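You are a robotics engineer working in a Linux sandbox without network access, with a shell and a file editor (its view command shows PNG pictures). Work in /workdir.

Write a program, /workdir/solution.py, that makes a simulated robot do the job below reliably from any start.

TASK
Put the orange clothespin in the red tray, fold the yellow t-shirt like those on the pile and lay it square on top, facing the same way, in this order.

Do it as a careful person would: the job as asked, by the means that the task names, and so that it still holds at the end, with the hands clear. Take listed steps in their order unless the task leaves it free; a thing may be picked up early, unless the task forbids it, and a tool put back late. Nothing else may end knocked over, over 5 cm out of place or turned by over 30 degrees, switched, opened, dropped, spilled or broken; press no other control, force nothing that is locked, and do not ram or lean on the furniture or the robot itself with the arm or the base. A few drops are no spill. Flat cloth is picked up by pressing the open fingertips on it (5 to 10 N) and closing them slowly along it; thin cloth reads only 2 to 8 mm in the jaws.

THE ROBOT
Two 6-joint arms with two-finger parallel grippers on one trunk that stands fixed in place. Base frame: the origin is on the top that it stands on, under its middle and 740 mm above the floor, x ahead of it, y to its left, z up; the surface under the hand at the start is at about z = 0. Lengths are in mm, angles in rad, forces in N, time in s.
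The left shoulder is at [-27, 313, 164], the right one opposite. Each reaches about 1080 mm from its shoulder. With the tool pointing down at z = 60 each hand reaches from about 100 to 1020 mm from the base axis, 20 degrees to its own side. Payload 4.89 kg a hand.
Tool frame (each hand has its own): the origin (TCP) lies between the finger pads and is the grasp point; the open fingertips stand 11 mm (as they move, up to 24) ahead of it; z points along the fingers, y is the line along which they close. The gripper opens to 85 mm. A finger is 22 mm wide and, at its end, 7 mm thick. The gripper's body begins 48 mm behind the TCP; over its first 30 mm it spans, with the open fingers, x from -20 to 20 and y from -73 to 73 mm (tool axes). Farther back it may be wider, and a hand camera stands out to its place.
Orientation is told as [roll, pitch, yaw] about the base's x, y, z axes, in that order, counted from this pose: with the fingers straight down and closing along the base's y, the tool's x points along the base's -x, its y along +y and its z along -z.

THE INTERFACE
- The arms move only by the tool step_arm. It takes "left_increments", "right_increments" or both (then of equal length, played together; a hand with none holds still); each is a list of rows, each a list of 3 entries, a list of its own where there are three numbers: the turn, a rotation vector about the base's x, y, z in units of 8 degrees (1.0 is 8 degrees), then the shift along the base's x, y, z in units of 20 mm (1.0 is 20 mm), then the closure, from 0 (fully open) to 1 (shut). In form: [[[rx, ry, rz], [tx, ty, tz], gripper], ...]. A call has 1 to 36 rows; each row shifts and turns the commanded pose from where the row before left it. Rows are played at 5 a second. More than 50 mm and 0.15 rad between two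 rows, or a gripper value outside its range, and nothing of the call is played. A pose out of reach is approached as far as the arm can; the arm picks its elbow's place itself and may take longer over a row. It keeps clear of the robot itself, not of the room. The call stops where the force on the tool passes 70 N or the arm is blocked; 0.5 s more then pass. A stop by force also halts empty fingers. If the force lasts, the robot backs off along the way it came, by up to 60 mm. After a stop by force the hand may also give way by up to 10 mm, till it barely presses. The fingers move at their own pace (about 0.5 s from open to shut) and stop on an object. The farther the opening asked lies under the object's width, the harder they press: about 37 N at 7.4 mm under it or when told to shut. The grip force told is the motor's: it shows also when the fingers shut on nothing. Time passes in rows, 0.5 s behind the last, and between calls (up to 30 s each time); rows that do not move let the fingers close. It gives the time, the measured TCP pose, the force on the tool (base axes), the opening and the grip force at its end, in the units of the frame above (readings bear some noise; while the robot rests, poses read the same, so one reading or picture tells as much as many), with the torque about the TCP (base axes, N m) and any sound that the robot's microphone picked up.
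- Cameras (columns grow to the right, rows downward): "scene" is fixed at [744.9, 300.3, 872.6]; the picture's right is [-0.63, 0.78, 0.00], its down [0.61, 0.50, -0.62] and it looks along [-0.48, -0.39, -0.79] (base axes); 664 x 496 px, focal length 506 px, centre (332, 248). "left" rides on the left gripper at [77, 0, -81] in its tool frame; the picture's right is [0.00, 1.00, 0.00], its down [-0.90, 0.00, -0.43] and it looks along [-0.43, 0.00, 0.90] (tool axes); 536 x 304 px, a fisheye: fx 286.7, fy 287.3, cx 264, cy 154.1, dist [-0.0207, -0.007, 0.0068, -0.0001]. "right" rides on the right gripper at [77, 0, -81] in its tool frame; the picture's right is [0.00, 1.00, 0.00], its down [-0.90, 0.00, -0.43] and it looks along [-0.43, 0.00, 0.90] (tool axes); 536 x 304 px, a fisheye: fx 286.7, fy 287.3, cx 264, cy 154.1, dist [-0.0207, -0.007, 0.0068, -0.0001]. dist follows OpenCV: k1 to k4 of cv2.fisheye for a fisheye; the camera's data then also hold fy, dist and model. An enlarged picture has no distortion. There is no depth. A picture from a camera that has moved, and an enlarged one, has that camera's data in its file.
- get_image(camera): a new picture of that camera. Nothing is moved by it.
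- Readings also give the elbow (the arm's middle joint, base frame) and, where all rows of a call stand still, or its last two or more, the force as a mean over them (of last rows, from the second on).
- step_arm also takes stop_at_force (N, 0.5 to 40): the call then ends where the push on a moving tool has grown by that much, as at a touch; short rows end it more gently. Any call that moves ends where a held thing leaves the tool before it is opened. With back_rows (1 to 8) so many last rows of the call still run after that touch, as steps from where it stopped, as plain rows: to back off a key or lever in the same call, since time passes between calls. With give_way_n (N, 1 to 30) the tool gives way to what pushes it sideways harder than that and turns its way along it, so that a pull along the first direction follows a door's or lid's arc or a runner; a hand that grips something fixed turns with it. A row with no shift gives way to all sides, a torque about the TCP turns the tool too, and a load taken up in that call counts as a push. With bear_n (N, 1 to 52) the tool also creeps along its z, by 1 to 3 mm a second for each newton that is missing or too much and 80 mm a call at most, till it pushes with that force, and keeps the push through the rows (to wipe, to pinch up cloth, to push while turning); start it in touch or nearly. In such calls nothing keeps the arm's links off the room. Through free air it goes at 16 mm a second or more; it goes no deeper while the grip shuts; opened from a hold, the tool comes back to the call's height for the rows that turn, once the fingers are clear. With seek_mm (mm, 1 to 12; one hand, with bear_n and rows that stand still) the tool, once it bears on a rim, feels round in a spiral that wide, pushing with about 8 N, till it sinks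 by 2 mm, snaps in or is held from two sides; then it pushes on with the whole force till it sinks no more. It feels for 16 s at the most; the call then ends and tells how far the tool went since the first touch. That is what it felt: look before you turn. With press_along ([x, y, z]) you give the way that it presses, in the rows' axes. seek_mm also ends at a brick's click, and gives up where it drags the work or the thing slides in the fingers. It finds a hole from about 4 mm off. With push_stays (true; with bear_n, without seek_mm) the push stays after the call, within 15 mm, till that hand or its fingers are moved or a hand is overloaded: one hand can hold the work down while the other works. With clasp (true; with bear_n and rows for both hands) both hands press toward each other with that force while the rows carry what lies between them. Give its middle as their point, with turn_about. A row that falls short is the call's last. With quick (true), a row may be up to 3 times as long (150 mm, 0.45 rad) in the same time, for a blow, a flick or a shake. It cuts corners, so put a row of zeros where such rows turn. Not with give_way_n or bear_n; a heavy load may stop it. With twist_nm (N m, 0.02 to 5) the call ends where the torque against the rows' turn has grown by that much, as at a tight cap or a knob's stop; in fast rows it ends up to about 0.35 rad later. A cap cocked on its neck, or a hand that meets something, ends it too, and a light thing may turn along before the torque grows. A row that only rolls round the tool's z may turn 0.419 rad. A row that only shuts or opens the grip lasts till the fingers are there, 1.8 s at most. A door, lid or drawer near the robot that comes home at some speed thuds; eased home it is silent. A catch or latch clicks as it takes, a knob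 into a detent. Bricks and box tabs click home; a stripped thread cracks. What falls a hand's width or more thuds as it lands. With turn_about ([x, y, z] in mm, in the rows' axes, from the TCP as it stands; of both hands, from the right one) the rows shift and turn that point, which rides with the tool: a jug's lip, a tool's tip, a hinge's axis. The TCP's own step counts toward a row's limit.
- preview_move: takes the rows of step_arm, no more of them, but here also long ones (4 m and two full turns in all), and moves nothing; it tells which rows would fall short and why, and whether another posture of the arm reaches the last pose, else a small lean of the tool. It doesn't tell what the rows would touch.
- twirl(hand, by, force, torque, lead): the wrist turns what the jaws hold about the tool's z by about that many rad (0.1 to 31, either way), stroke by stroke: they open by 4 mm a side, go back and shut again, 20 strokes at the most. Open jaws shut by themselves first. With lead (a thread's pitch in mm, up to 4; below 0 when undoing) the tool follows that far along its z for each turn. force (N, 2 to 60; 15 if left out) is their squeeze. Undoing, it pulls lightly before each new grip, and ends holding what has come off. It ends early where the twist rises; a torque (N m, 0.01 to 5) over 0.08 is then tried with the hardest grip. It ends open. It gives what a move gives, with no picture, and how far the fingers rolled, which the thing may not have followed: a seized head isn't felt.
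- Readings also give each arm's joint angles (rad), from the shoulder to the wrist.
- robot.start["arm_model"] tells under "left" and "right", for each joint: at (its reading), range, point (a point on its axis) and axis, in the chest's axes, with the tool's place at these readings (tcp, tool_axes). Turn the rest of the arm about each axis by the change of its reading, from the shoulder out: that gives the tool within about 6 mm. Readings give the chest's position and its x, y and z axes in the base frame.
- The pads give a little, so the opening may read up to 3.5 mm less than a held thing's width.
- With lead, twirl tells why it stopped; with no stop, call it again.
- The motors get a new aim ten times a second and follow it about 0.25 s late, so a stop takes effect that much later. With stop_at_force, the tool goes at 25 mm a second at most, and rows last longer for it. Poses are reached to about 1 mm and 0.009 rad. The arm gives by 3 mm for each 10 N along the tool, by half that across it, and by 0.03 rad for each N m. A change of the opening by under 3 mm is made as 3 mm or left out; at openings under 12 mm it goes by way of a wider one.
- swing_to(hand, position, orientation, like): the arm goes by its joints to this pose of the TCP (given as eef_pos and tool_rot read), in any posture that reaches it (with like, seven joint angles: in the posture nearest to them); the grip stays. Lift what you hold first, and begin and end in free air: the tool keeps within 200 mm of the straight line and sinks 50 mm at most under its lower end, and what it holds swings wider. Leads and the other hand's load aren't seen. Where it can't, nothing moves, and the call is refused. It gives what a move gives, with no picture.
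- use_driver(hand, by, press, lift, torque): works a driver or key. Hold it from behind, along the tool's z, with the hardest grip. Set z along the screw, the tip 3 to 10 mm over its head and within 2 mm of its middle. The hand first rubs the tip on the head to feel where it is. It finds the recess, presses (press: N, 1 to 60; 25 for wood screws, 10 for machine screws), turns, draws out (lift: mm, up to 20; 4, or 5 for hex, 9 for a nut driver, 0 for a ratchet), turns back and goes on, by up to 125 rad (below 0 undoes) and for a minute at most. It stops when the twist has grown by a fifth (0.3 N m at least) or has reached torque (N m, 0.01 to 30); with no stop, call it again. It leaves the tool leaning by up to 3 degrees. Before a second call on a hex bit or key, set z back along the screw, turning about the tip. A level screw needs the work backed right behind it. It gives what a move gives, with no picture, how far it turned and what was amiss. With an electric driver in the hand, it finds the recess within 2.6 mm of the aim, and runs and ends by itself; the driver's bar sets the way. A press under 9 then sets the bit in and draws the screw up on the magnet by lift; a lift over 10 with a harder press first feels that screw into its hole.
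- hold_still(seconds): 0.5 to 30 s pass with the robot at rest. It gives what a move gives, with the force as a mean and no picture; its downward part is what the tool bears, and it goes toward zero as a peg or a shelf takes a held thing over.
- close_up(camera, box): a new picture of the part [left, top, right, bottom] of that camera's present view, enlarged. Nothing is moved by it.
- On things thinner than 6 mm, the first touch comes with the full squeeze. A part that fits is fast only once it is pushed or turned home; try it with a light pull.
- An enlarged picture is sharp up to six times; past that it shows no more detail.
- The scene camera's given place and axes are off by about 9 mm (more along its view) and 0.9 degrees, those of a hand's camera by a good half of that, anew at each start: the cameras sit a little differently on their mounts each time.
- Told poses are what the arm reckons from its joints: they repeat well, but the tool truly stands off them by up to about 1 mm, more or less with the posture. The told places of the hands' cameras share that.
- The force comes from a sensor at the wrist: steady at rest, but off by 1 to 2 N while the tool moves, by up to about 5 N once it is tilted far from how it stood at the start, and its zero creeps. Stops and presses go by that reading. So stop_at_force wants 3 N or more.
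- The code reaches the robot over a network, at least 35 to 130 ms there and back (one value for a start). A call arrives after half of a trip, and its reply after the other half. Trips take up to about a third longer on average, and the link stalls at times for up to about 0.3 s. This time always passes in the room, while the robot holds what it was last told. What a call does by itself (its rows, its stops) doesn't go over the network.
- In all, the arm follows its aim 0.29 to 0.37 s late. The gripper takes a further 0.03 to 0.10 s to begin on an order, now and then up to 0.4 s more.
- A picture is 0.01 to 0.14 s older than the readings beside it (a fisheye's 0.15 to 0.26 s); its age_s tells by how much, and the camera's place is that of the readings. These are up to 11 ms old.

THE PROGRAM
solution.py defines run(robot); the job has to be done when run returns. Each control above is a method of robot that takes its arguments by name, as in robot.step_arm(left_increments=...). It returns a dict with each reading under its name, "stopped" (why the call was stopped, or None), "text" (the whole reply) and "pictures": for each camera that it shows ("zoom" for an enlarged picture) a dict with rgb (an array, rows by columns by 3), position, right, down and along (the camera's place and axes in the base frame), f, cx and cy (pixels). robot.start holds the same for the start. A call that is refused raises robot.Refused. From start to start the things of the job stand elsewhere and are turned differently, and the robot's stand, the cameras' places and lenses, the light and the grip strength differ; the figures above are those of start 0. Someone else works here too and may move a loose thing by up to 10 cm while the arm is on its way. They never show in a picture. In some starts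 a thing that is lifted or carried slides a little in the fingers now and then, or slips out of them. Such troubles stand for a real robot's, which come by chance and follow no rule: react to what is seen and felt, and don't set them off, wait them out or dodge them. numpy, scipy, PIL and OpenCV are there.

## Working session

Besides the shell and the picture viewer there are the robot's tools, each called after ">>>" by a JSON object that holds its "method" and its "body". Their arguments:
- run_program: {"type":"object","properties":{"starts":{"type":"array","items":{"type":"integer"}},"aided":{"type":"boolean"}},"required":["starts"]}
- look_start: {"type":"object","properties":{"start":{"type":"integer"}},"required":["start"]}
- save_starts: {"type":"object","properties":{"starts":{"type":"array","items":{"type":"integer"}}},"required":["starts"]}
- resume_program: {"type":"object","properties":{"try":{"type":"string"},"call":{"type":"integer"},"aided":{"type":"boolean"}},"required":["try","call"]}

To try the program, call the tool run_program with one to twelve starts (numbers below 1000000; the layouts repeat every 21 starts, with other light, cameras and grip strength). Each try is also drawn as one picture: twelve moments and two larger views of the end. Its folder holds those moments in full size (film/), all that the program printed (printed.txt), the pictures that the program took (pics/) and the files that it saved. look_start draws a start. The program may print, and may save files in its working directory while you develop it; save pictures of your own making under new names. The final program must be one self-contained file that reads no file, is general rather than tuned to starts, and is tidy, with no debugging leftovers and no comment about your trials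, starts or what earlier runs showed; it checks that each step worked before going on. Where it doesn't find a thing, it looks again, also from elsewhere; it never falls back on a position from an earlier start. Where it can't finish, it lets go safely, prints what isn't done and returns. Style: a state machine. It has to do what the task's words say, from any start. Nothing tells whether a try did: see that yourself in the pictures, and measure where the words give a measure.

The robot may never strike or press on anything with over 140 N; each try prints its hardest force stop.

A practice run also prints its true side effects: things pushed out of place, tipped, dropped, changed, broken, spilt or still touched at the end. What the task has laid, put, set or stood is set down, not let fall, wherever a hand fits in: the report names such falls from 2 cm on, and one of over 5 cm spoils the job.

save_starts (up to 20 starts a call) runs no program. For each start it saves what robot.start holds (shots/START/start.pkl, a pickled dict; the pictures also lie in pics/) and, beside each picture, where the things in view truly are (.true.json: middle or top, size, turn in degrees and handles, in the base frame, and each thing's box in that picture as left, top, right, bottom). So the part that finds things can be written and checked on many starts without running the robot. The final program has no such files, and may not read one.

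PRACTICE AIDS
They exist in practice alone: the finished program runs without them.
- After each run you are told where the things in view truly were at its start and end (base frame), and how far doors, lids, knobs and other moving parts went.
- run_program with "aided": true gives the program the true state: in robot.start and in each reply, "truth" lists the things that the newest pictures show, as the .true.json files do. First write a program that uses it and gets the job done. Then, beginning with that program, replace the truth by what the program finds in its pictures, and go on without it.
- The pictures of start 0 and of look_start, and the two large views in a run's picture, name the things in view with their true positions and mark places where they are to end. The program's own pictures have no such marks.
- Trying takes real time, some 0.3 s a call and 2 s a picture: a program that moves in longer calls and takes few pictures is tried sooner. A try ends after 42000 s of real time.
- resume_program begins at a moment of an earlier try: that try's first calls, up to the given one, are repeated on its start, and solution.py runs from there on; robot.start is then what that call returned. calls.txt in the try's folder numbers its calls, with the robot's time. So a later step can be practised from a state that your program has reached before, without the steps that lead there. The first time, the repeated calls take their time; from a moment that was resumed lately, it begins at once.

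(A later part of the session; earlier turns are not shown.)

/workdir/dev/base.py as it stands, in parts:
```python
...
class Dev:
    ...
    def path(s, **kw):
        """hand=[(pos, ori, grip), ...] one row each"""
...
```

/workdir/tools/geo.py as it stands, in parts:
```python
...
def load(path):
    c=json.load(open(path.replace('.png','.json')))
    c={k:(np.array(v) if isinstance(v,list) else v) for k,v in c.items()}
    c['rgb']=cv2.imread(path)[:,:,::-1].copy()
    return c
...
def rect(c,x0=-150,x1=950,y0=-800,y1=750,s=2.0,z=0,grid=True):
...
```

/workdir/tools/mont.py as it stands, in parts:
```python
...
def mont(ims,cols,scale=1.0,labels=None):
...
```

```bash
cd /workdir && cat dev/e4.py && cat tools/mont.py tools/geo.py
```

```text
KEYS = {(505,-483):0, (496,-462):1, (513,-473):2, (496,-509):3, (493,-485):4, (502,-462):5, (474,-429):6, (461,-454):7, (425,-478):8, (334,-436):9, (445,-511):10, (480,-428):11}
def pinch(a, grips, n=4, press=2.0):
    """grips: hand -> (open pose, shut pose), both at touch height"""
    a.move({h: [moved(g[0], z=70)] for h, g in grips.items()})
    a.move({h: [moved(g[0], z=12), moved(g[0], z=3), moved(g[0], z=-press)] for h, g in grips.items()}, step=32); a.state(" down")
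    a.move({h: [moved(g[0] + (g[1] - g[0]) * k / n, z=-press + 0.3 * (k % 2)) for k in range(1, n + 1)] + [moved(g[1], z=-press + 0.4)] for h, g in grips.items()}); a.state(" shut")
def edge_grip(h, inner, out, w, yaw, lean=(0, 0), z=1.0, still=1.0):
    """inner finger at inner; outer finger w further along out"""
    return (on_top(pose(inner + out * w / 2, 0, yaw, lean, w), z), on_top(pose(inner + out * w / 2 * (1 - still), 0, yaw, lean, 0), z))
def survey(a, at, height=620):
    a.move({"left": [moved(a.at["left"], z=60), pose((480, 380), 330, 0, w=85)], "right": [moved(a.at["right"], z=60), view_pose(at + [50, 0], height, 0.0)]})
    c = a.pic("right", [104, 0, 424, 304]); return c
def run(robot):
    a = Arms(robot)
    y = a.truth["yellow t-shirt"]; c = np.array(y["centre"])[:2]; nk = np.array(y["neck"])[:2] - c
    V = min(KEYS.items(), key=lambda kv: np.hypot(*(c - kv[0])))[1]; log("variant", V)
    for ly, ry, lh, lp in ((0, 0, 480, (330, 200)), (-1.6, 1.5, 400, (430, 250)), (1.4, -1.5, 350, (480, 230))):
        a.move({"left": view_pose(lp, lh, ly), "right": view_pose(c, lh, ry)})
        for h in HANDS: a.pic(h, [114, 4, 414, 304])
    board = np.array(a.truth["laundry board"]["centre"])[:2]; pile = a.truth["folded blue t-shirt"]; T = board[0] + 635; log(board, pile)
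    dl = angle(nk) - math.atan2(-58, 83); ex = direction(dl); ey = perp(ex)
    A = c - 33 * ex - 98 * ey; B = c - 28 * ex + 100 * ey
    g = {"right": pose(A, 0, dl - 1.57, -0.2 * ey, 62), "left": pose(B, 0, dl - 1.57, 0.35 * ey, 62)}
    a.move({"left": moved(g["left"], (0, 80), 170), "right": moved(g["right"], z=170)})
    pinch(a, {h: (on_top(p, 0.5), on_top(moved(p, w=0), 0.5)) for h, p in g.items()}, n=(6, 4, 10)[V % 3])
    y0 = -200
    def both(x, z, half): return {"left": pose((x, y0 + half), z, -1.57, (0, 0.45)), "right": pose((x, y0 - half), z, -1.57, (0, -0.45))}
    def seq(*ps): return {h: [p[h] for p in ps] for h in HANDS}
    x1 = T - 100
    a.move(seq({h: moved(a.at[h], z=60) for h in HANDS}, both(520, 400, 150), both(560, 400, 200))); a.state("up")
    a.move(seq(both(x1 - 60, 390, 228), both(x1, 300, 228), both(x1 - 340, 15, 228))); a.state("laid")
    a.move({h: [moved(a.at[h], w=45), moved(a.at[h], z=1, w=45), moved(a.at[h], (0, s * 30), 50, 45)] for h, s in zip(HANDS, (1, -1))})
    survey(a, np.array([x1 - 200, y0])); y = a.tell("S1")
    # hem lay
    own = np.array(y["own_corners"])[:, :2]; hem = sorted(own[:2], key=lambda p: -p[1]); v = unit(hem[0] - hem[1]); u = -perp(v)
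    if np.linalg.norm(hem[0] - hem[1]) < 250: log("bad S1"); return
    mode = V % 2; g = {}
    for h, p, s in zip(HANDS, hem, (1, -1)):
        if mode == 0: out = u; inner = p - 22 * u - s * 14 * v
        else: out = unit(u + s * v); inner = p - 32 * out
        g[h] = edge_grip(h, inner, out, 36, yaw_for(h, inner, -s * perp(out) * (1 if h == "right" else -1)), still=(1.0, 0.0)[V // 2 % 2])
    a.move({h: moved(g[h][0], z=150) for h in HANDS})
    pinch(a, g)
    half = np.linalg.norm(a.at["left"][:2] - a.at["right"][:2]) / 2 + 2
    phi = math.radians(45); u2 = direction(phi); v2 = perp(u2); dphi = phi - angle(u)
    H = np.array([T - 175, 40.0]); yaws = {h: a.at[h][3] + dphi for h in HANDS}
    def hb(back, z, ln): return {h: pose(H - back * u2 + s * half * v2, z, yaws[h], ln * u2) for h, s in zip(HANDS, (1, -1))}
    a.move(seq({h: moved(a.at[h], -40 * u, 120) for h in HANDS}, hb(300, 450, 0.2), hb(400, 450, 0.3))); a.state("hang"); a.pic("scene"); a.tell("hang")
    a.move(seq(hb(390, 410, 0.3), hb(30, 35, 0.6), hb(0, 13, 0.6)), step=(48, 30)[V // 6]); a.state("laid")
    a.move({h: [moved(a.at[h], w=30), moved(a.at[h], z=1, w=30), moved(a.at[h], 30 * u2, 40, 30)] for h in HANDS})
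    mid = H - 200 * u2
    survey(a, mid); y = a.tell("S2")
    own = np.array(y["own_corners"])[:, :2]; neck = np.array(y["neck"])[:2]; hc = own[:2].mean(0); u = unit(hc - neck); v = perp(u)
    log("len", np.linalg.norm(hc - neck).round(), "own uv", I((own - neck) @ np.array([u, v]).T))
    if y["lies_open"] < 0.8: log("bad S2"); return
    E = (92, 86, 80)[V // 4]
    for s in (1, -1):
        own = np.array(a.truth["yellow t-shirt"]["own_corners"])[:, :2]
        if s == 1: idx = (np.argmax(own[:2] @ v), 2 + np.argmax(own[2:] @ v))
        else: idx = (1 - idx[0], 5 - idx[1])
        out = s * v
        pts = {"left": own[idx[0]] - 18 * u - 20 * out, "right": own[idx[1]] + 4 * u - 28 * out}
        g = {h: edge_grip(h, p, out, 36, yaw_for(h, p, u if h == "left" else -u), still=1.0) for h, p in pts.items()}
        if s == 1: pass
        for h in HANDS: g[h][0][3] = g[h][1][3] = yaw_closing(h, pts[h], out)
        a.move({h: moved(g[h][0], z=160) for h in HANDS})
        pinch(a, g)
        paths = {}
        for h, p in pts.items():
            r = (p - neck) @ out - E - 3; cen = p - r * out
            paths[h] = [pose(cen + r * math.cos(t) * out, 3 + 0.88 * r * math.sin(t) + 9 * t / math.pi, g[h][0][3], -(0.5, 0.0)[V % 2] * out * t / math.pi) for t in np.linspace(0, math.pi, 11)[1:]]
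        a.move(paths); a.state("folded")
        a.move({h: [moved(a.at[h], -8 * out, 2, w=22), moved(a.at[h], -9 * out, 3, w=24), moved(a.at[h], -30 * out, 45, 24)] for h in HANDS})
        cam = survey(a, mid, 520); y = a.tell("side")
        P = (yellow_points(cam, 5) - neck) @ np.array([u, v]).T
        log("widths", [I(np.percentile(P[np.abs(P[:, 0] - k) < 10, 1], [0, 100])) for k in (40, 130, 220, 310, 380)], "u", I(np.percentile(P[:, 0], [0, 100])))
    # half fold
    own = np.array(y["own_corners"])[:, :2]; uh = ((own[:2] - neck) @ u).mean(); neck = np.array(y["neck"])[:2]
    pts = {h: neck + (uh - 24) * u + s * (E - 26) * v for h, s in zip(HANDS, (1, -1))}
    g = {h: edge_grip(h, pts[h], u, 40, yaw_for(h, pts[h], s * v), 0.2 * s * v, z=2.5) for h, s in zip(HANDS, (1, -1))}
    a.move({h: moved(g[h][0], z=160) for h in HANDS}); pinch(a, g, press=2.5)
    r = (uh - 24 - 34) / 2
    a.move({h: [pose(pts[h] - r * (1 - math.cos(t)) * u, 5 + 0.8 * r * math.sin(t) + 20 * t / math.pi, g[h][0][3], 0.2 * s * v - 0.3 * u * t / math.pi) for t in np.linspace(0, math.pi, 14)[1:]] for h, s in zip(HANDS, (1, -1))}); a.state("half")
    a.move({h: [moved(a.at[h], -8 * u, 2, w=26), moved(a.at[h], -9 * u, 3, w=28), moved(a.at[h], -25 * u, 45, 28)] for h in HANDS})
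    cam = survey(a, neck + 110 * u, 420); y = a.tell("half")
    P = (yellow_points(cam, 15) - neck) @ np.array([u, v]).T
    log("widths", [I(np.percentile(P[np.abs(P[:, 0] - k) < 10, 1], [0, 100])) for k in (40, 100, 160)], "u", I(np.percentile(P[:, 0], [0, 100])))
    # take by the fold edge
    cs = (np.array(y["corners"])[:, :2] - neck) @ u; ue = np.percentile(P[np.abs(P[:, 1]) < 30, 0], 100)
    edge = neck + ue * u + np.percentile(P[np.abs(P[:, 0] - ue + 40) < 10, 1], [0, 100]).mean() * v
    yaw = yaw_for("left", edge, v)
    def jaw(lower, w, ln, z=0.0):
        p = on_top(pose((0, 0), 0, yaw, ln * u, w), z); p[:2] = lower - u * (w / 2) * math.cos(ln); return p
    a.move({"right": view_pose((450, -480), 450, 0.0), "left": moved(jaw(edge + 15 * u, 50, 0.5), z=120)})
    k = V % 3
    if k == 0: ps = [jaw(edge + 12 * u, 55, 0.9), jaw(edge - 25 * u, 55, 0.9, -0.5)] + [jaw(edge - (25 + 2 * i) * u, w, 0.9, -0.5) for i, w in enumerate((44, 33, 22, 11, 0, 0))]
    elif k == 1: ps = [jaw(edge + 12 * u, 55, 0.2)] + [jaw(edge + d * u, w, ln, -0.7) for d, w, ln in ((6, 49, 0.25), (0, 44, 0.32), (-8, 37, 0.42), (-16, 30, 0.54), (-24, 23, 0.66), (-30, 14, 0.75), (-33, 0, 0.8), (-34, 0, 0.8))]
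    else: ps = [jaw(edge + 12 * u, 60, 0.55), jaw(edge - 12 * u, 60, 0.55, -0.5)] + [jaw(edge - (12 + 5 * i) * u, w, 0.55, -0.5) for i, w in enumerate((48, 36, 24, 12, 0, 0))]
    a.move({"left": [moved(ps[0], z=30), ps[0]]}, step=30); a.state("at edge")
    a.move({"left": ps[1:]}, step=12); a.state("scooped"); a.pic("left"); a.pic("scene")
    a.move({"left": [pose(edge - 60 * u, 120, yaw, 0.5 * u), pose(edge - 200 * u, 260, yaw), pose(edge - 200 * u, 310, yaw)]}); a.state("lifted"); a.pic("scene"); a.pic("right"); a.tell("lifted")
    pc = np.array(pile["centre"])[:2]; f = direction(math.radians(pile["yaw"] + 90)); f = f if f[0] > 0 else -f
    yaw2 = yaw + wrap(angle(f) - angle(u))
    def at(d, z, ln): return pose(pc + d * f, z, yaw2, -ln * f)
    a.move({"left": [at(200, 310, 0), at(125, 275, 0.1)]}); a.pic("scene"); a.state("over")
    a.move({"left": [at(100, 240, 0.25), at(20, 175, 0.55), at(-50, 105, 0.8), at(-88, 68, 0.9)]}, step=30); a.state("placed"); a.pic("scene")
    p = a.at["left"]
    a.move({"left": [moved(p, 6 * f, 6, 36), moved(p, 6 * f, 7, 36), moved(p, -40 * f, 15, 36), moved(p, -60 * f, 90, 36)]})
    a.move({"right": view_pose(pc + [80, -60], 420, 0.6)})
    a.pic("right", [114, 4, 414, 304]); a.pic("scene"); a.tell("end"); a.state("end")
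import sys,cv2,numpy as np
def mont(ims,cols,scale=1.0,labels=None):
    h=max(i.shape[0] for i in ims);w=max(i.shape[1] for i in ims)
    rows=(len(ims)+cols-1)//cols
    out=np.zeros((rows*h,cols*w,3),np.uint8)
    for k,i in enumerate(ims):
        i=i.copy()
        if i.ndim==2: i=cv2.cvtColor(i,cv2.COLOR_GRAY2BGR)
        if labels: cv2.putText(i,str(labels[k]),(5,22),0,0.7,(255,0,255),2)
        out[k//cols*h:k//cols*h+i.shape[0],k%cols*w:k%cols*w+i.shape[1]]=i
    if scale!=1: out=cv2.resize(out,None,fx=scale,fy=scale,interpolation=cv2.INTER_AREA)
    return out
if __name__=='__main__':
    out,cols,scale=sys.argv[1],int(sys.argv[2]),float(sys.argv[3])
    fs=sys.argv[4:]
    cv2.imwrite(out,mont([cv2.imread(f) for f in fs],cols,scale,[f.replace('/pics','').replace('.png','')[-22:] for f in fs]))
import json,cv2,numpy as np
def load(path):
    c=json.load(open(path.replace('.png','.json')))
    c={k:(np.array(v) if isinstance(v,list) else v) for k,v in c.items()}
    c['rgb']=cv2.imread(path)[:,:,::-1].copy()
    return c
def project(c,P):
    d=np.asarray(P,float)-c['position']
    x,y,z=d@c['right'],d@c['down'],d@c['along']
    if c.get('model')=='fisheye':
        r=np.hypot(x,y)+1e-9; t=np.arctan2(r,z); k=c['dist']
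        td=t*(1+k[0]*t**2+k[1]*t**4+k[2]*t**6+k[3]*t**8)
        return np.stack([c['cx']+c['f']*td*x/r,c['cy']+c['fy']*td*y/r],-1)
    z=np.where(z>1,z,1e-3)
    return np.stack([c['cx']+c['f']*x/z,c['cy']+c['f']*y/z],-1)
def rect(c,x0=-150,x1=950,y0=-800,y1=750,s=2.0,z=0,grid=True):
    X,Y=np.meshgrid(np.arange(x0,x1,s),np.arange(y0,y1,s),indexing='ij')
    uv=project(c,np.stack([X,Y,np.full_like(X,z)],-1)).astype(np.float32)
    im=cv2.remap(c['rgb'],uv[...,0],uv[...,1],cv2.INTER_LINEAR)[:,:,::-1].copy()
    if grid:
        for x in range(-200,1100,100):
            if x0<=x<x1: cv2.putText(im,str(x),(0,int((x-x0)/s)),0,0.4,(255,0,255),1)
            for y in range(-900,900,100):
                cv2.drawMarker(im,(int((y-y0)/s),int((x-x0)/s)),(255,0,255),0,5)
        for y in range(-900,900,100): cv2.putText(im,str(y),(int((y-y0)/s),10),0,0.35,(255,0,255),1)
    return im
def ray(c,u,v):
    x=(u-c['cx'])/c['f'];y=(v-c['cy'])/c.get('fy',c['f'])
    if c.get('model')=='fisheye':
        td=np.hypot(x,y);t=td;k=c['dist']
        for _ in range(8): t=td/(1+k[0]*t**2+k[1]*t**4+k[2]*t**6+k[3]*t**8)
        d=np.sin(t)*(x*c['right']+y*c['down'])/td+np.cos(t)*c['along']
    else: d=x*c['right']+y*c['down']+c['along']
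    return d/np.linalg.norm(d)
def tri(obs):
    A=np.zeros((3,3));b=np.zeros(3)
    for c,u,v in obs:
        d=ray(c,u,v);M=np.eye(3)-np.outer(d,d);A+=M;b+=M@c['position']
    return np.linalg.solve(A,b)
```

```bash
cd /workdir && ls view runs/006_start0 runs/006_start0/pics && cat runs/006_start0/log.txt | cut -c1-300 && cat shots/0/pics/*scene.true.json | head -c 6000
```

```text
runs/006_start0:
calls.txt
film
film.png
log.txt
pics
printed.txt
solution.py

runs/006_start0/pics:
000_left.json
000_left.png
000_right.json
000_right.png
000_scene.json
000_scene.png
002_zoom.json
002_zoom.png
003_zoom.json
003_zoom.png
005_zoom.json
005_zoom.png
007_zoom.json
007_zoom.png
010_zoom.json
010_zoom.png
011_zoom.json
011_zoom.png
024_zoom.json
024_zoom.png
032_scene.json
032_scene.png
037_zoom.json
037_zoom.png
048_zoom.json
048_zoom.png
058_zoom.json
058_zoom.png
068_zoom.json
068_zoom.png
073_left.json
073_left.png
074_scene.json
074_scene.png
076_scene.json
076_scene.png
077_right.json
077_right.png
079_scene.json
079_scene.png
081_scene.json
081_scene.png
084_zoom.json
084_zoom.png
085_scene.json
085_scene.png

view:
a.png
b.png
[0] variant 8
[15] [160. 205.] {'name': 'folded blue t-shirt', 'centre': [105.0, 202.0, 42.0], 'size': [189.0, 229.0, 21.0], 'yaw': -89.0, 'tilt': 0, 'foot_top_z': [32.0, 53.0]}
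[41]  down t 18.8 l: p[398, -378, 4] F[-2, 0, 2] w61.2 r: p[392, -576, 2] F[0, 1, 5] w61.2
[822]  shut t 51.2 l: p[398, -378, 4] F[0, 0, 2] w5.5 r: p[392, -576, 2] F[0, 1, 4] w3.1
[889] up t 55.0 l: p[561, 0, 400] F[-2, -1, -2] w4.0 r: p[558, -400, 400] F[0, 0, 1] w3.1
[938] laid t 58.7 l: p[356, 28, 16] F[-1, -2, -1] w4.0 r: p[354, -428, 15] F[1, 1, 1] w3.1
[959] S1 own [[591, -15, 5], [612, -331, 2], [352, -418, 9], [363, 12, 1]] neck [478, -211, 8] open 0.65 top 32.0 corners [[340, -428], [612, -331], [591, -15], [318, 11]]
[973]  down t 72.1 l: p[589, -30, 2] F[0, 1, 6] w36.4 r: p[603, -322, 2] F[-3, 0, 22] w37.9
[994]  shut t 73.8 l: p[572, -31, 2] F[2, 0, 4] w2.4 r: p[588, -324, 2] F[5, 0, 19] w2.9
[1037] hang t 77.5 l: p[234, -139, 450] F[0, 0, -1] w2.4 r: p[436, -351, 444] F[0, 1, 1] w2.9
[1038] hang own [[224, -129, 449], [443, -355, 451], [434, -388, 106], [141, -173, 126]] neck [291, -288, 42] open 0.24 top 462.0 corners [[376, -430], [448, -380], [224, -129], [135, -178]]
[1092] laid t 82.8 l: p[517, 143, 13] F[-1, -2, -1] w2.4 r: p[719, -69, 7] F[0, 1, 3] w2.9
[1104] SHORT right 35 0.03 [745, -42, 53] ['right hand out of reach, approached as far as the arm can: row 4 (row 4: joint 3 at its end (1 is at the shoulder); short by 26.0 mm and 0.0 rad)']
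[1105] SHORT left 322 0.98 [480, 380, 330] ['right hand out of reach, approached as far as the arm can: row 1 (row 1: joint 3 at its end (1 is at the shoulder); short by 11.0 mm and 0.0 rad)']
[1105] SHORT right 482 0.98 [559, -101, 504] ['right hand out of reach, approached as far as the arm can: row 1 (row 1: joint 3 at its end (1 is at the shoulder); short by 11.0 mm and 0.0 rad)']
[1106] S2 own [[508, 157, 4], [733, -72, 7], [536, -298, 2], [226, -31, 8]] neck [355, -234, 2] open 0.91 top 31.0 corners [[476, -336], [733, -72], [508, 157], [226, -20]]
[1106] len 383.0 own uv [[388, 160], [379, -160], [79, -175], [57, 234]]
[1109] SHORT left 12 0.0 [497, 143, 161] []
[1109] SHORT right 12 0.0 [236, -35, 161] []
[1120]  down t 91.8 l: p[498, 143, 1] F[-1, -1, 8] w36.8 r: p[236, -35, 2] F[-1, 0, 8] w36.0
[1144]  shut t 93.5 l: p[510, 131, 2] F[-2, 2, 9] w2.4 r: p[250, -47, 2] F[-1, 2, 10] w2.4
[1183] folded t 96.2 l: p[593, 51, 12] F[1, 0, 0] w1.9 r: p[427, -218, 12] F[1, 1, 3] w2.4
[1203] side own [[612, 65, 28], [732, -70, 8], [538, -297, 2], [436, -220, 9]] neck [352, -239, 2] open 0.68 top 47.0 corners [[478, -336], [732, -59], [575, 105], [310, -179]]
[1203] widths [[-189, 80], [-196, 81], [-163, 81], [-162, 78], [-162, 72]] u [-17, 407]
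[1219]  down t 109.4 l: p[718, -82, 2] F[0, 0, 6] w36.0 r: p[534, -287, 3] F[-1, -1, 10] w36.4
[1259]  shut t 111.1 l: p[705, -71, 2] F[1, -2, 6] w2.4 r: p[523, -275, 3] F[3, -1, 8] w4.8
[1317] folded t 113.9 l: p[625, 7, 12] F[-2, 0, 1] w2.4 r: p[428, -185, 13] F[1, 0, 0] w4.8
[1347] side own [[614, 67, 28], [627, 34, 17], [427, -184, 25], [432, -219, 12]] neck [345, -239, 2] open 0.46 top 47.0 corners [[389, -295], [688, -12], [577, 106], [309, -175]]
[1347] widths [[-77, 85], [-78, 83], [-81, 82], [-84, 78], [-87, 74]] u [-24, 408]
[1362]  down t 125.7 l: p[573, 76, 5] F[-1, 0, 7] w40.4 r: p[652, 2, 5] F[-1, 0, 8] w40.0
[1392]  shut t 127.5 l: p[560, 62, 6] F[1, 2, 7] w6.5 r: p[638, -12, 6] F[2, 2, 7] w4.8
[1450] half t 131.0 l: p[329, -177, 26] F[0, 0, 2] w6.0 r: p[408, -251, 25] F[0, 0, 2] w4.8
[1476] half own [[322, -248, 2], [350, -255, 8], [428, -182, 21], [438, -216, 11]] neck [338, -240, 2] open 0.24 top 46.0 corners [[402, -300], [539, -157], [416, -50], [288, -211]]
[1476] widths [[-88, 76], [-87, 77], [-87, 78]] u [-19, 194]
[1492] at edge t 143.6 l: p[472, -113, 20] F[-1, -1, -1] w60.8 r: p[481, -479, 334] F[1, 2, 3] w85.2
[1552] scooped t 146.2 l: p[458, -129, 8] F[1, 1, 10] w7.2 r: p[481, -479, 334] F[1, 2, 2] w85.2
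[1635] lifted t 149.0 l: p[342, -247, 310] F[0, 0, -1] w6.8 r: p[481, -479, 334] F[1, 2, 2] w85.2
[1640] lifted own [[315, -254, 129], [331, -276, 150], [352, -271, 241], [383, -283, 216]] neck [362, -237, 118] open 0.09 top 345.0 corners [[370, -338], [412, -256], [320, -171], [262, -243]]
[1703] over t 152.2 l: p[230, 205, 274] F[0, 0, -1] w6.8 r: p[481, -479, 334] F[1, 2, 3] w85.2
[1761] placed t 155.4 l: p[17, 201, 68] F[-2, 0, 1] w6.5 r: p[481, -479, 334] F[1, 2, 3] w85.2
[1794] end own [[182, 220, 64], [157, 194, 65], [94, 170, 67], [115, 145, 77]] neck [203, 188, 62] open 0.24 top 101.0 corners [[204, 136], [183, 270], [-2, 281], [-11, 123]]
[1794] end t 161.0 l: p[-43, 200, 158] F[-3, 0, 1] w36.4 r: p[209, 160, 304] F[0, 1, 2] w85.2
{"time_s": 0.0, "things": [{"name": "orange clothespin", "centre": [370.0, 253.0, 8.0], "size": [16.0, 72.0, 16.0], "yaw": 159.0, "tilt": 0, "foot_top_z": [0.0, 16.0], "box": [428, 387, 460, 427]}, {"name": "red tray inside", "top": [288.0, 155.0, 15.0], "size": [90.0, 80.0], "yaw": -90.0}, {"name": "yellow t-shirt", "centre": [425.0, -478.0, 28.0], "corners": [[367.0, -574.0, 11.0], [513.0, -569.0, 7.0], [468.0, -389.0, 38.0], [371.0, -371.0, 13.0]], "top_z": 73.0, "own_corners": [[374.0, -437.0, 2.0], [365.0, -528.0, 2.0], [383.0, -566.0, 1.0], [416.0, -385.0, 1.0]], "lies_open": 0.2, "neck": [508.0, -536.0, 2.0], "box": [93, 183, 200, 262]}, {"name": "red tray", "centre": [288.0, 155.0, 26.0], "size": [100.0, 90.0, 30.0], "yaw": -90.0, "tilt": 0, "foot_top_z": [11.0, 41.0], "box": [390, 306, 458, 371]}]}
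```

View /workdir/start0/pics/000_scene.png

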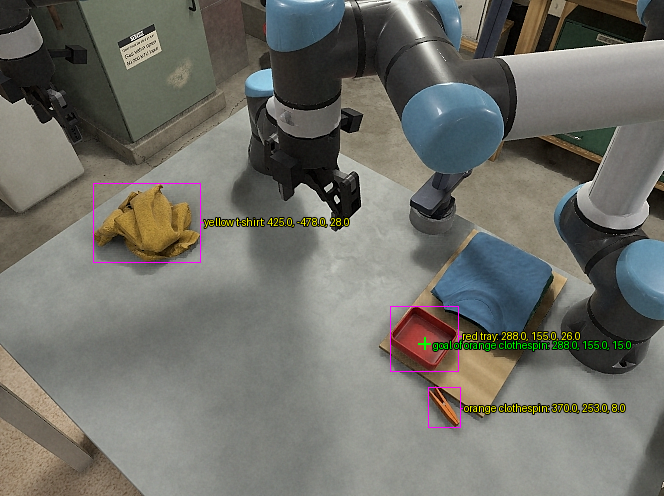

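```bash
cd /workdir && python3 tools/mont.py view/a.png 4 0.75 runs/006_start16/pics/0{2,3,4,5,6,7,8}*_zoom.png runs/006_start16/pics/07*_scene.png runs/006_start16/pics/08*_scene.png; ls runs/006_start16/pics | grep png | tr '\n' ' '
```

```text
000_left.png 000_right.png 000_scene.png 002_zoom.png 003_zoom.png 006_zoom.png 007_zoom.png 010_zoom.png 011_zoom.png 024_zoom.png 032_scene.png 037_zoom.png 047_zoom.png 057_zoom.png 067_zoom.png 072_left.png 073_scene.png 075_scene.png 076_right.png 078_scene.png 080_scene.png 083_zoom.png 084_scene.png [ WARN:0@0.050] global loadsave.cpp:275 findDecoder imread_('runs/006_start16/pics/07*_zoom.png'): can't open/read file: check file path/integrity
Traceback (most recent call last):
  File "/workdir/tools/mont.py", line 16, in <module>
    cv2.imwrite(out,mont([cv2.imread(f) for f in fs],cols,scale,[f.replace('/pics','').replace('.png','')[-22:] for f in fs]))
                    ~~~~^^^^^^^^^^^^^^^^^^^^^^^^^^^^^^^^^^^^^^^^^^^^^^^^^^^^^^^^^^^^^^^^^^^^^^^^^^^^^^^^^^^^^^^^^^^^^^^^^^^^^
  File "/workdir/tools/mont.py", line 3, in mont
    h=max(i.shape[0] for i in ims);w=max(i.shape[1] for i in ims)
  File "/workdir/tools/mont.py", line 3, in <genexpr>
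    h=max(i.shape[0] for i in ims);w=max(i.shape[1] for i in ims)
          ^^^^^^^
AttributeError: 'NoneType' object has no attribute 'shape'
```

View /workdir/view/a.png

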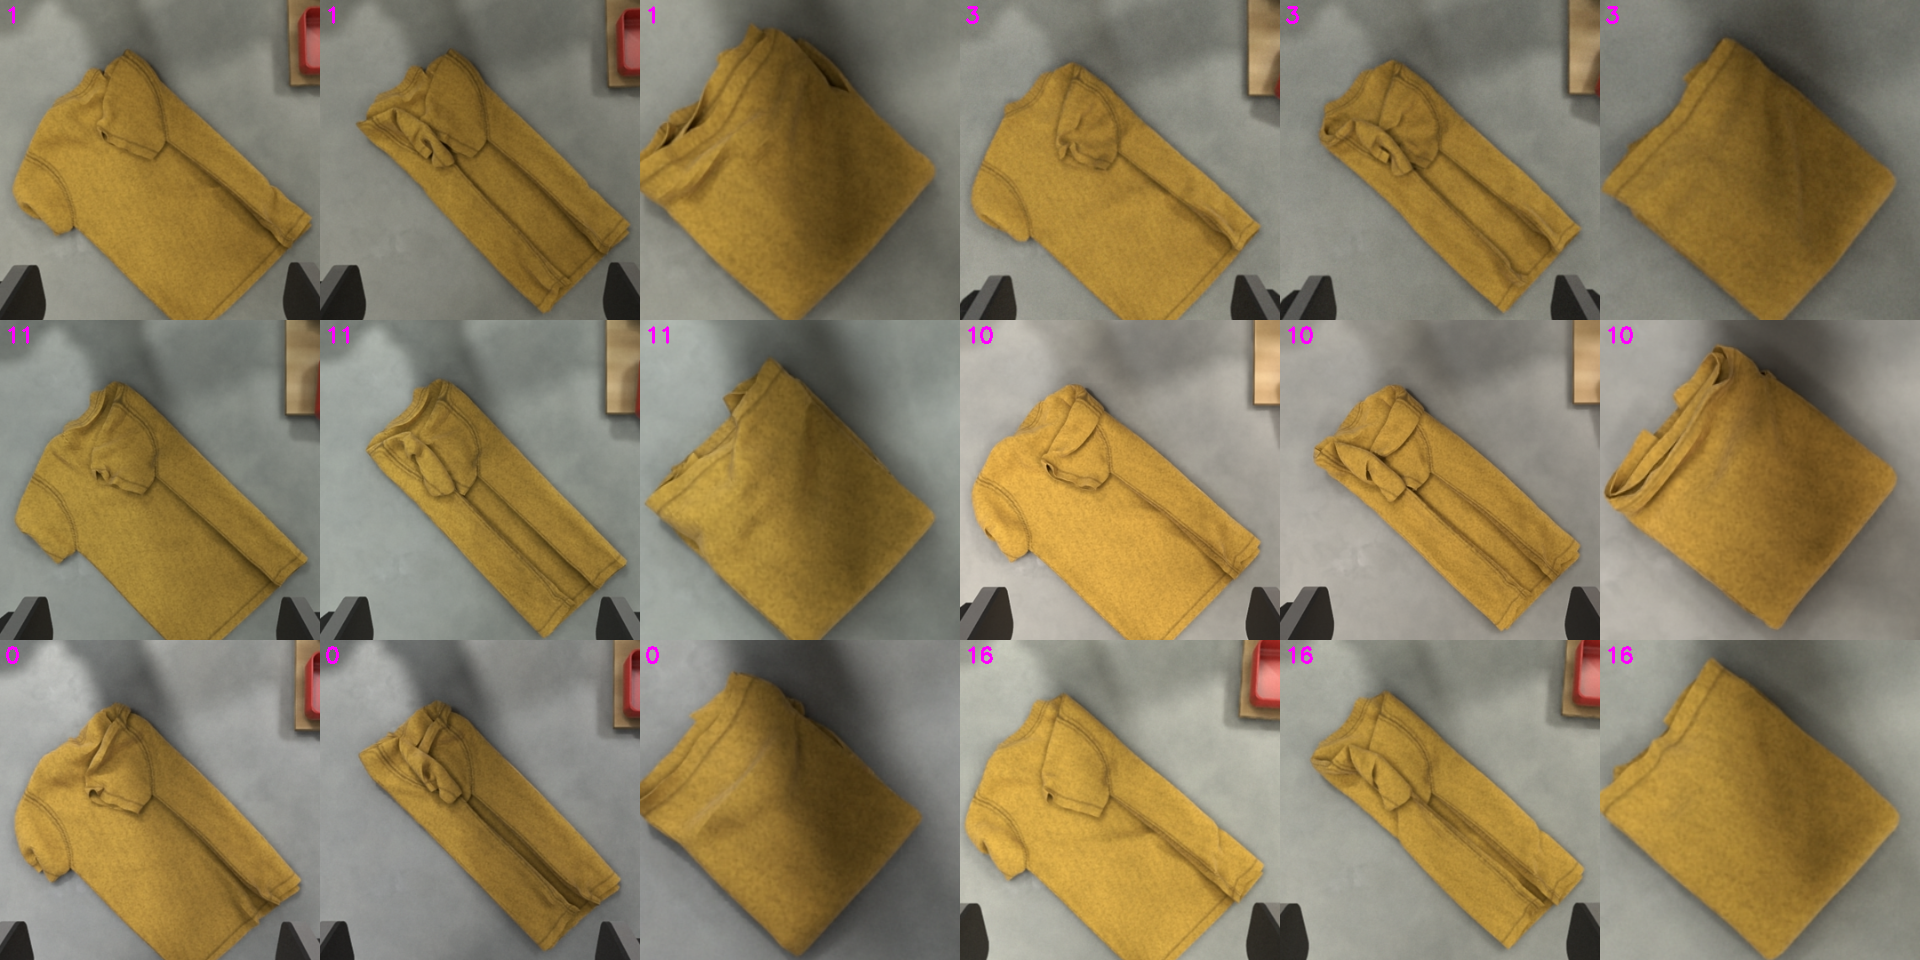

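```bash
cd /workdir && python3 - <<'E'
import sys,glob,cv2
sys.path.insert(0,'tools')
from mont import mont
ims=[];lb=[]
for s in (1,3,5,9,11,17,13,10,0,2,16):
    f=sorted(glob.glob(f'runs/006_start{s}/pics/*zoom.png'))[-1]
    ims.append(cv2.imread(f));lb.append(s)
ims.append(cv2.imread('runs/006_start0/pics/010_zoom.png'));lb.append('pile')
cv2.imwrite('view/a.png',mont(ims,4,0.9,lb))
ims=[];lb=[]
for s in (1,3,5,9,11,17,13,10,0,2,16):
    f=sorted(glob.glob(f'runs/006_start{s}/pics/*zoom.png'))[7]
    ims.append(cv2.imread(f));lb.append(s)
ims.append(cv2.imread('runs/006_start16/pics/024_zoom.png'));lb.append('S1')
cv2.imwrite('view/b.png',mont(ims,4,0.9,lb))
E
```

```text
(no output)
```

View /workdir/view/a.png

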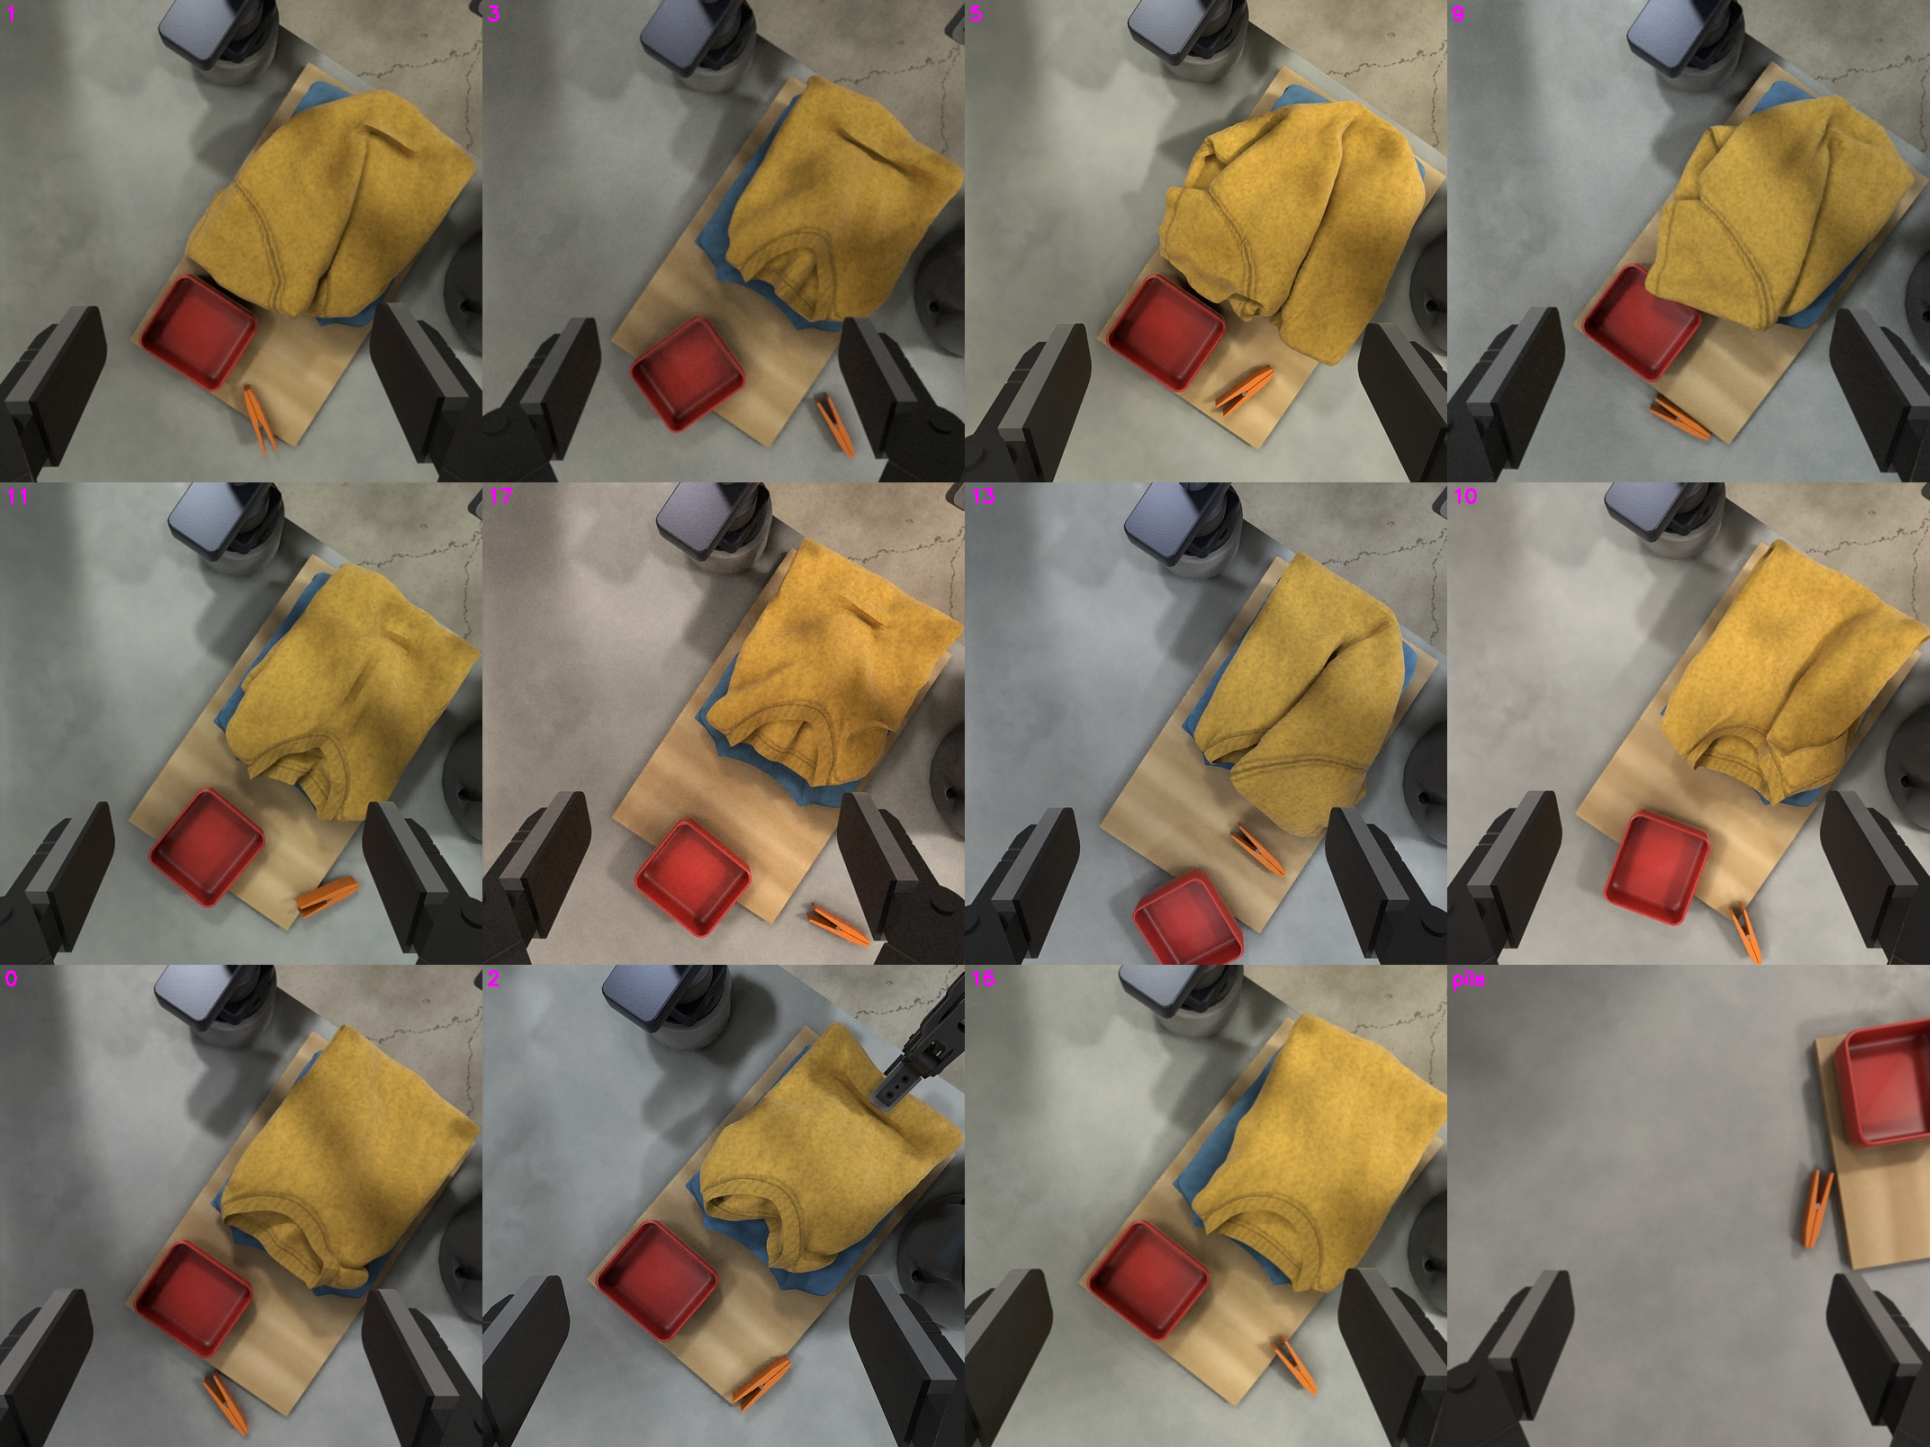

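View /workdir/view/b.png

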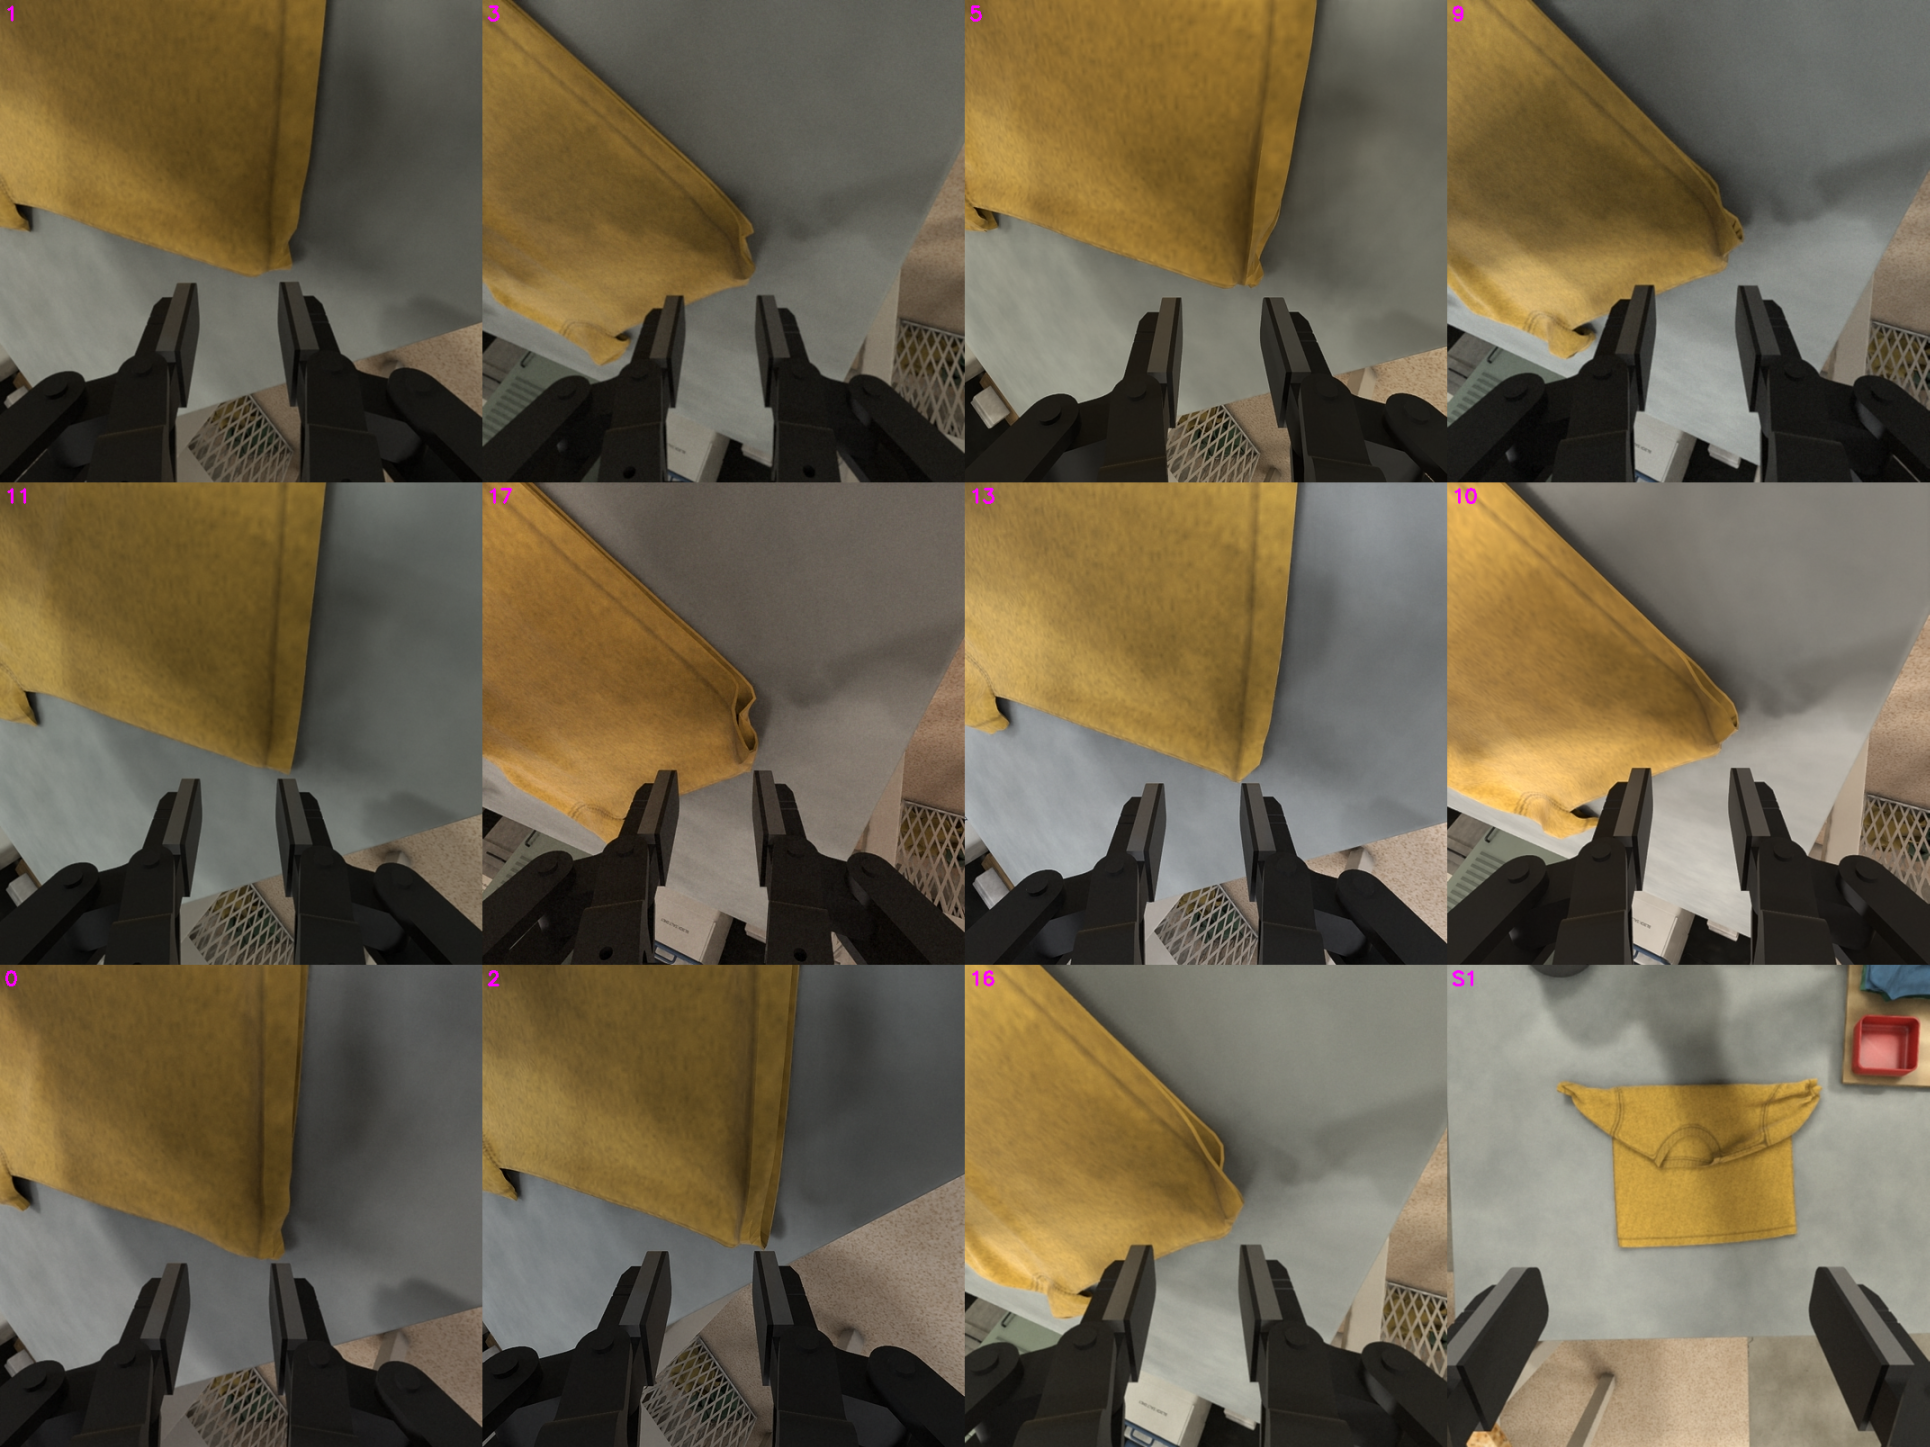

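```bash
cd /workdir && python3 - <<'E'
import sys,glob,cv2,json,numpy as np
sys.path.insert(0,'tools')
from mont import mont
from geo import *
ims=[];lb=[]
for s in (1,3,5,9,11,17,13,10,0,2,16):
    f=sorted(glob.glob(f'runs/006_start{s}/pics/*zoom.png'))[8]
    im=cv2.imread(f)[60:440,0:380]
    ims.append(cv2.resize(im,None,fx=1.25,fy=1.25,interpolation=cv2.INTER_CUBIC));lb.append(s)
c=load('runs/006_start0/pics/002_zoom.png')
ims.append(rect(c,-40,340,10,390,0.8,53,False));lb.append('pile')
cv2.imwrite('view/a.png',mont(ims,4,1,lb))
for s in range(21):
    T={}
    for f in glob.glob(f'shots/{s}/pics/*.true.json'):
        for t in json.load(open(f))['things']: T[t['name']]=t
    print(s,[(k[:12],v['centre'],v.get('yaw')) for k,v in T.items() if 'blue' in k or 'board' in k or k=='red tray' or 'pin' in k])
E
```

```text
0 [('orange cloth', [370.0, 253.0, 8.0], 159.0), ('red tray', [288.0, 155.0, 26.0], -90.0)]
1 [('orange cloth', [332.0, 258.0, 19.0], -35.0), ('red tray', [286.0, 151.0, 26.0], -89.0)]
2 [('orange cloth', [293.0, 303.0, 19.0], -105.0)]
3 [('orange cloth', [280.0, 365.0, 8.0], 152.0)]
4 [('orange cloth', [188.0, 341.0, 8.0], 80.0)]
5 [('orange cloth', [294.0, 262.0, 19.0], -108.0), ('red tray', [288.0, 155.0, 26.0], -90.0)]
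6 [('orange cloth', [181.0, 339.0, 17.0], -129.0)]
7 [('orange cloth', [239.0, 264.0, 19.0], 37.0)]
8 [('orange cloth', [302.0, 359.0, 8.0], 45.0), ('red tray', [288.0, 155.0, 26.0], -90.0)]
9 [('orange cloth', [353.0, 222.0, 8.0], -176.0), ('red tray', [282.0, 125.0, 26.0], -93.0)]
10 [('orange cloth', [345.0, 330.0, 15.0], 147.0), ('red tray', [333.0, 203.0, 26.0], 14.0)]
11 [('orange cloth', [283.0, 317.0, 15.0], -129.0), ('red tray', [309.0, 174.0, 26.0], 175.0)]
12 [('orange cloth', [344.0, 267.0, 17.0], 110.0), ('red tray', [280.0, 145.0, 26.0], -90.0)]
13 [('orange cloth', [257.0, 260.0, 19.0], 172.0), ('red tray', [369.0, 240.0, 22.0], 62.0)]
14 [('orange cloth', [317.0, 343.0, 7.0], -173.0), ('red tray', [315.0, 192.0, 26.0], 2.0)]
15 [('orange cloth', [273.0, 387.0, 8.0], -73.0)]
16 [('orange cloth', [276.0, 321.0, 15.0], 161.0), ('red tray', [283.0, 139.0, 26.0], -94.0)]
17 [('orange cloth', [301.0, 363.0, 8.0], -174.0)]
18 [('orange cloth', [326.0, 321.0, 15.0], -46.0)]
19 [('orange cloth', [340.0, 323.0, 8.0], -137.0), ('red tray', [263.0, 141.0, 26.0], -98.0)]
20 [('orange cloth', [270.0, 338.0, 16.0], 43.0), ('red tray', [328.0, 223.0, 26.0], 81.0)]
```

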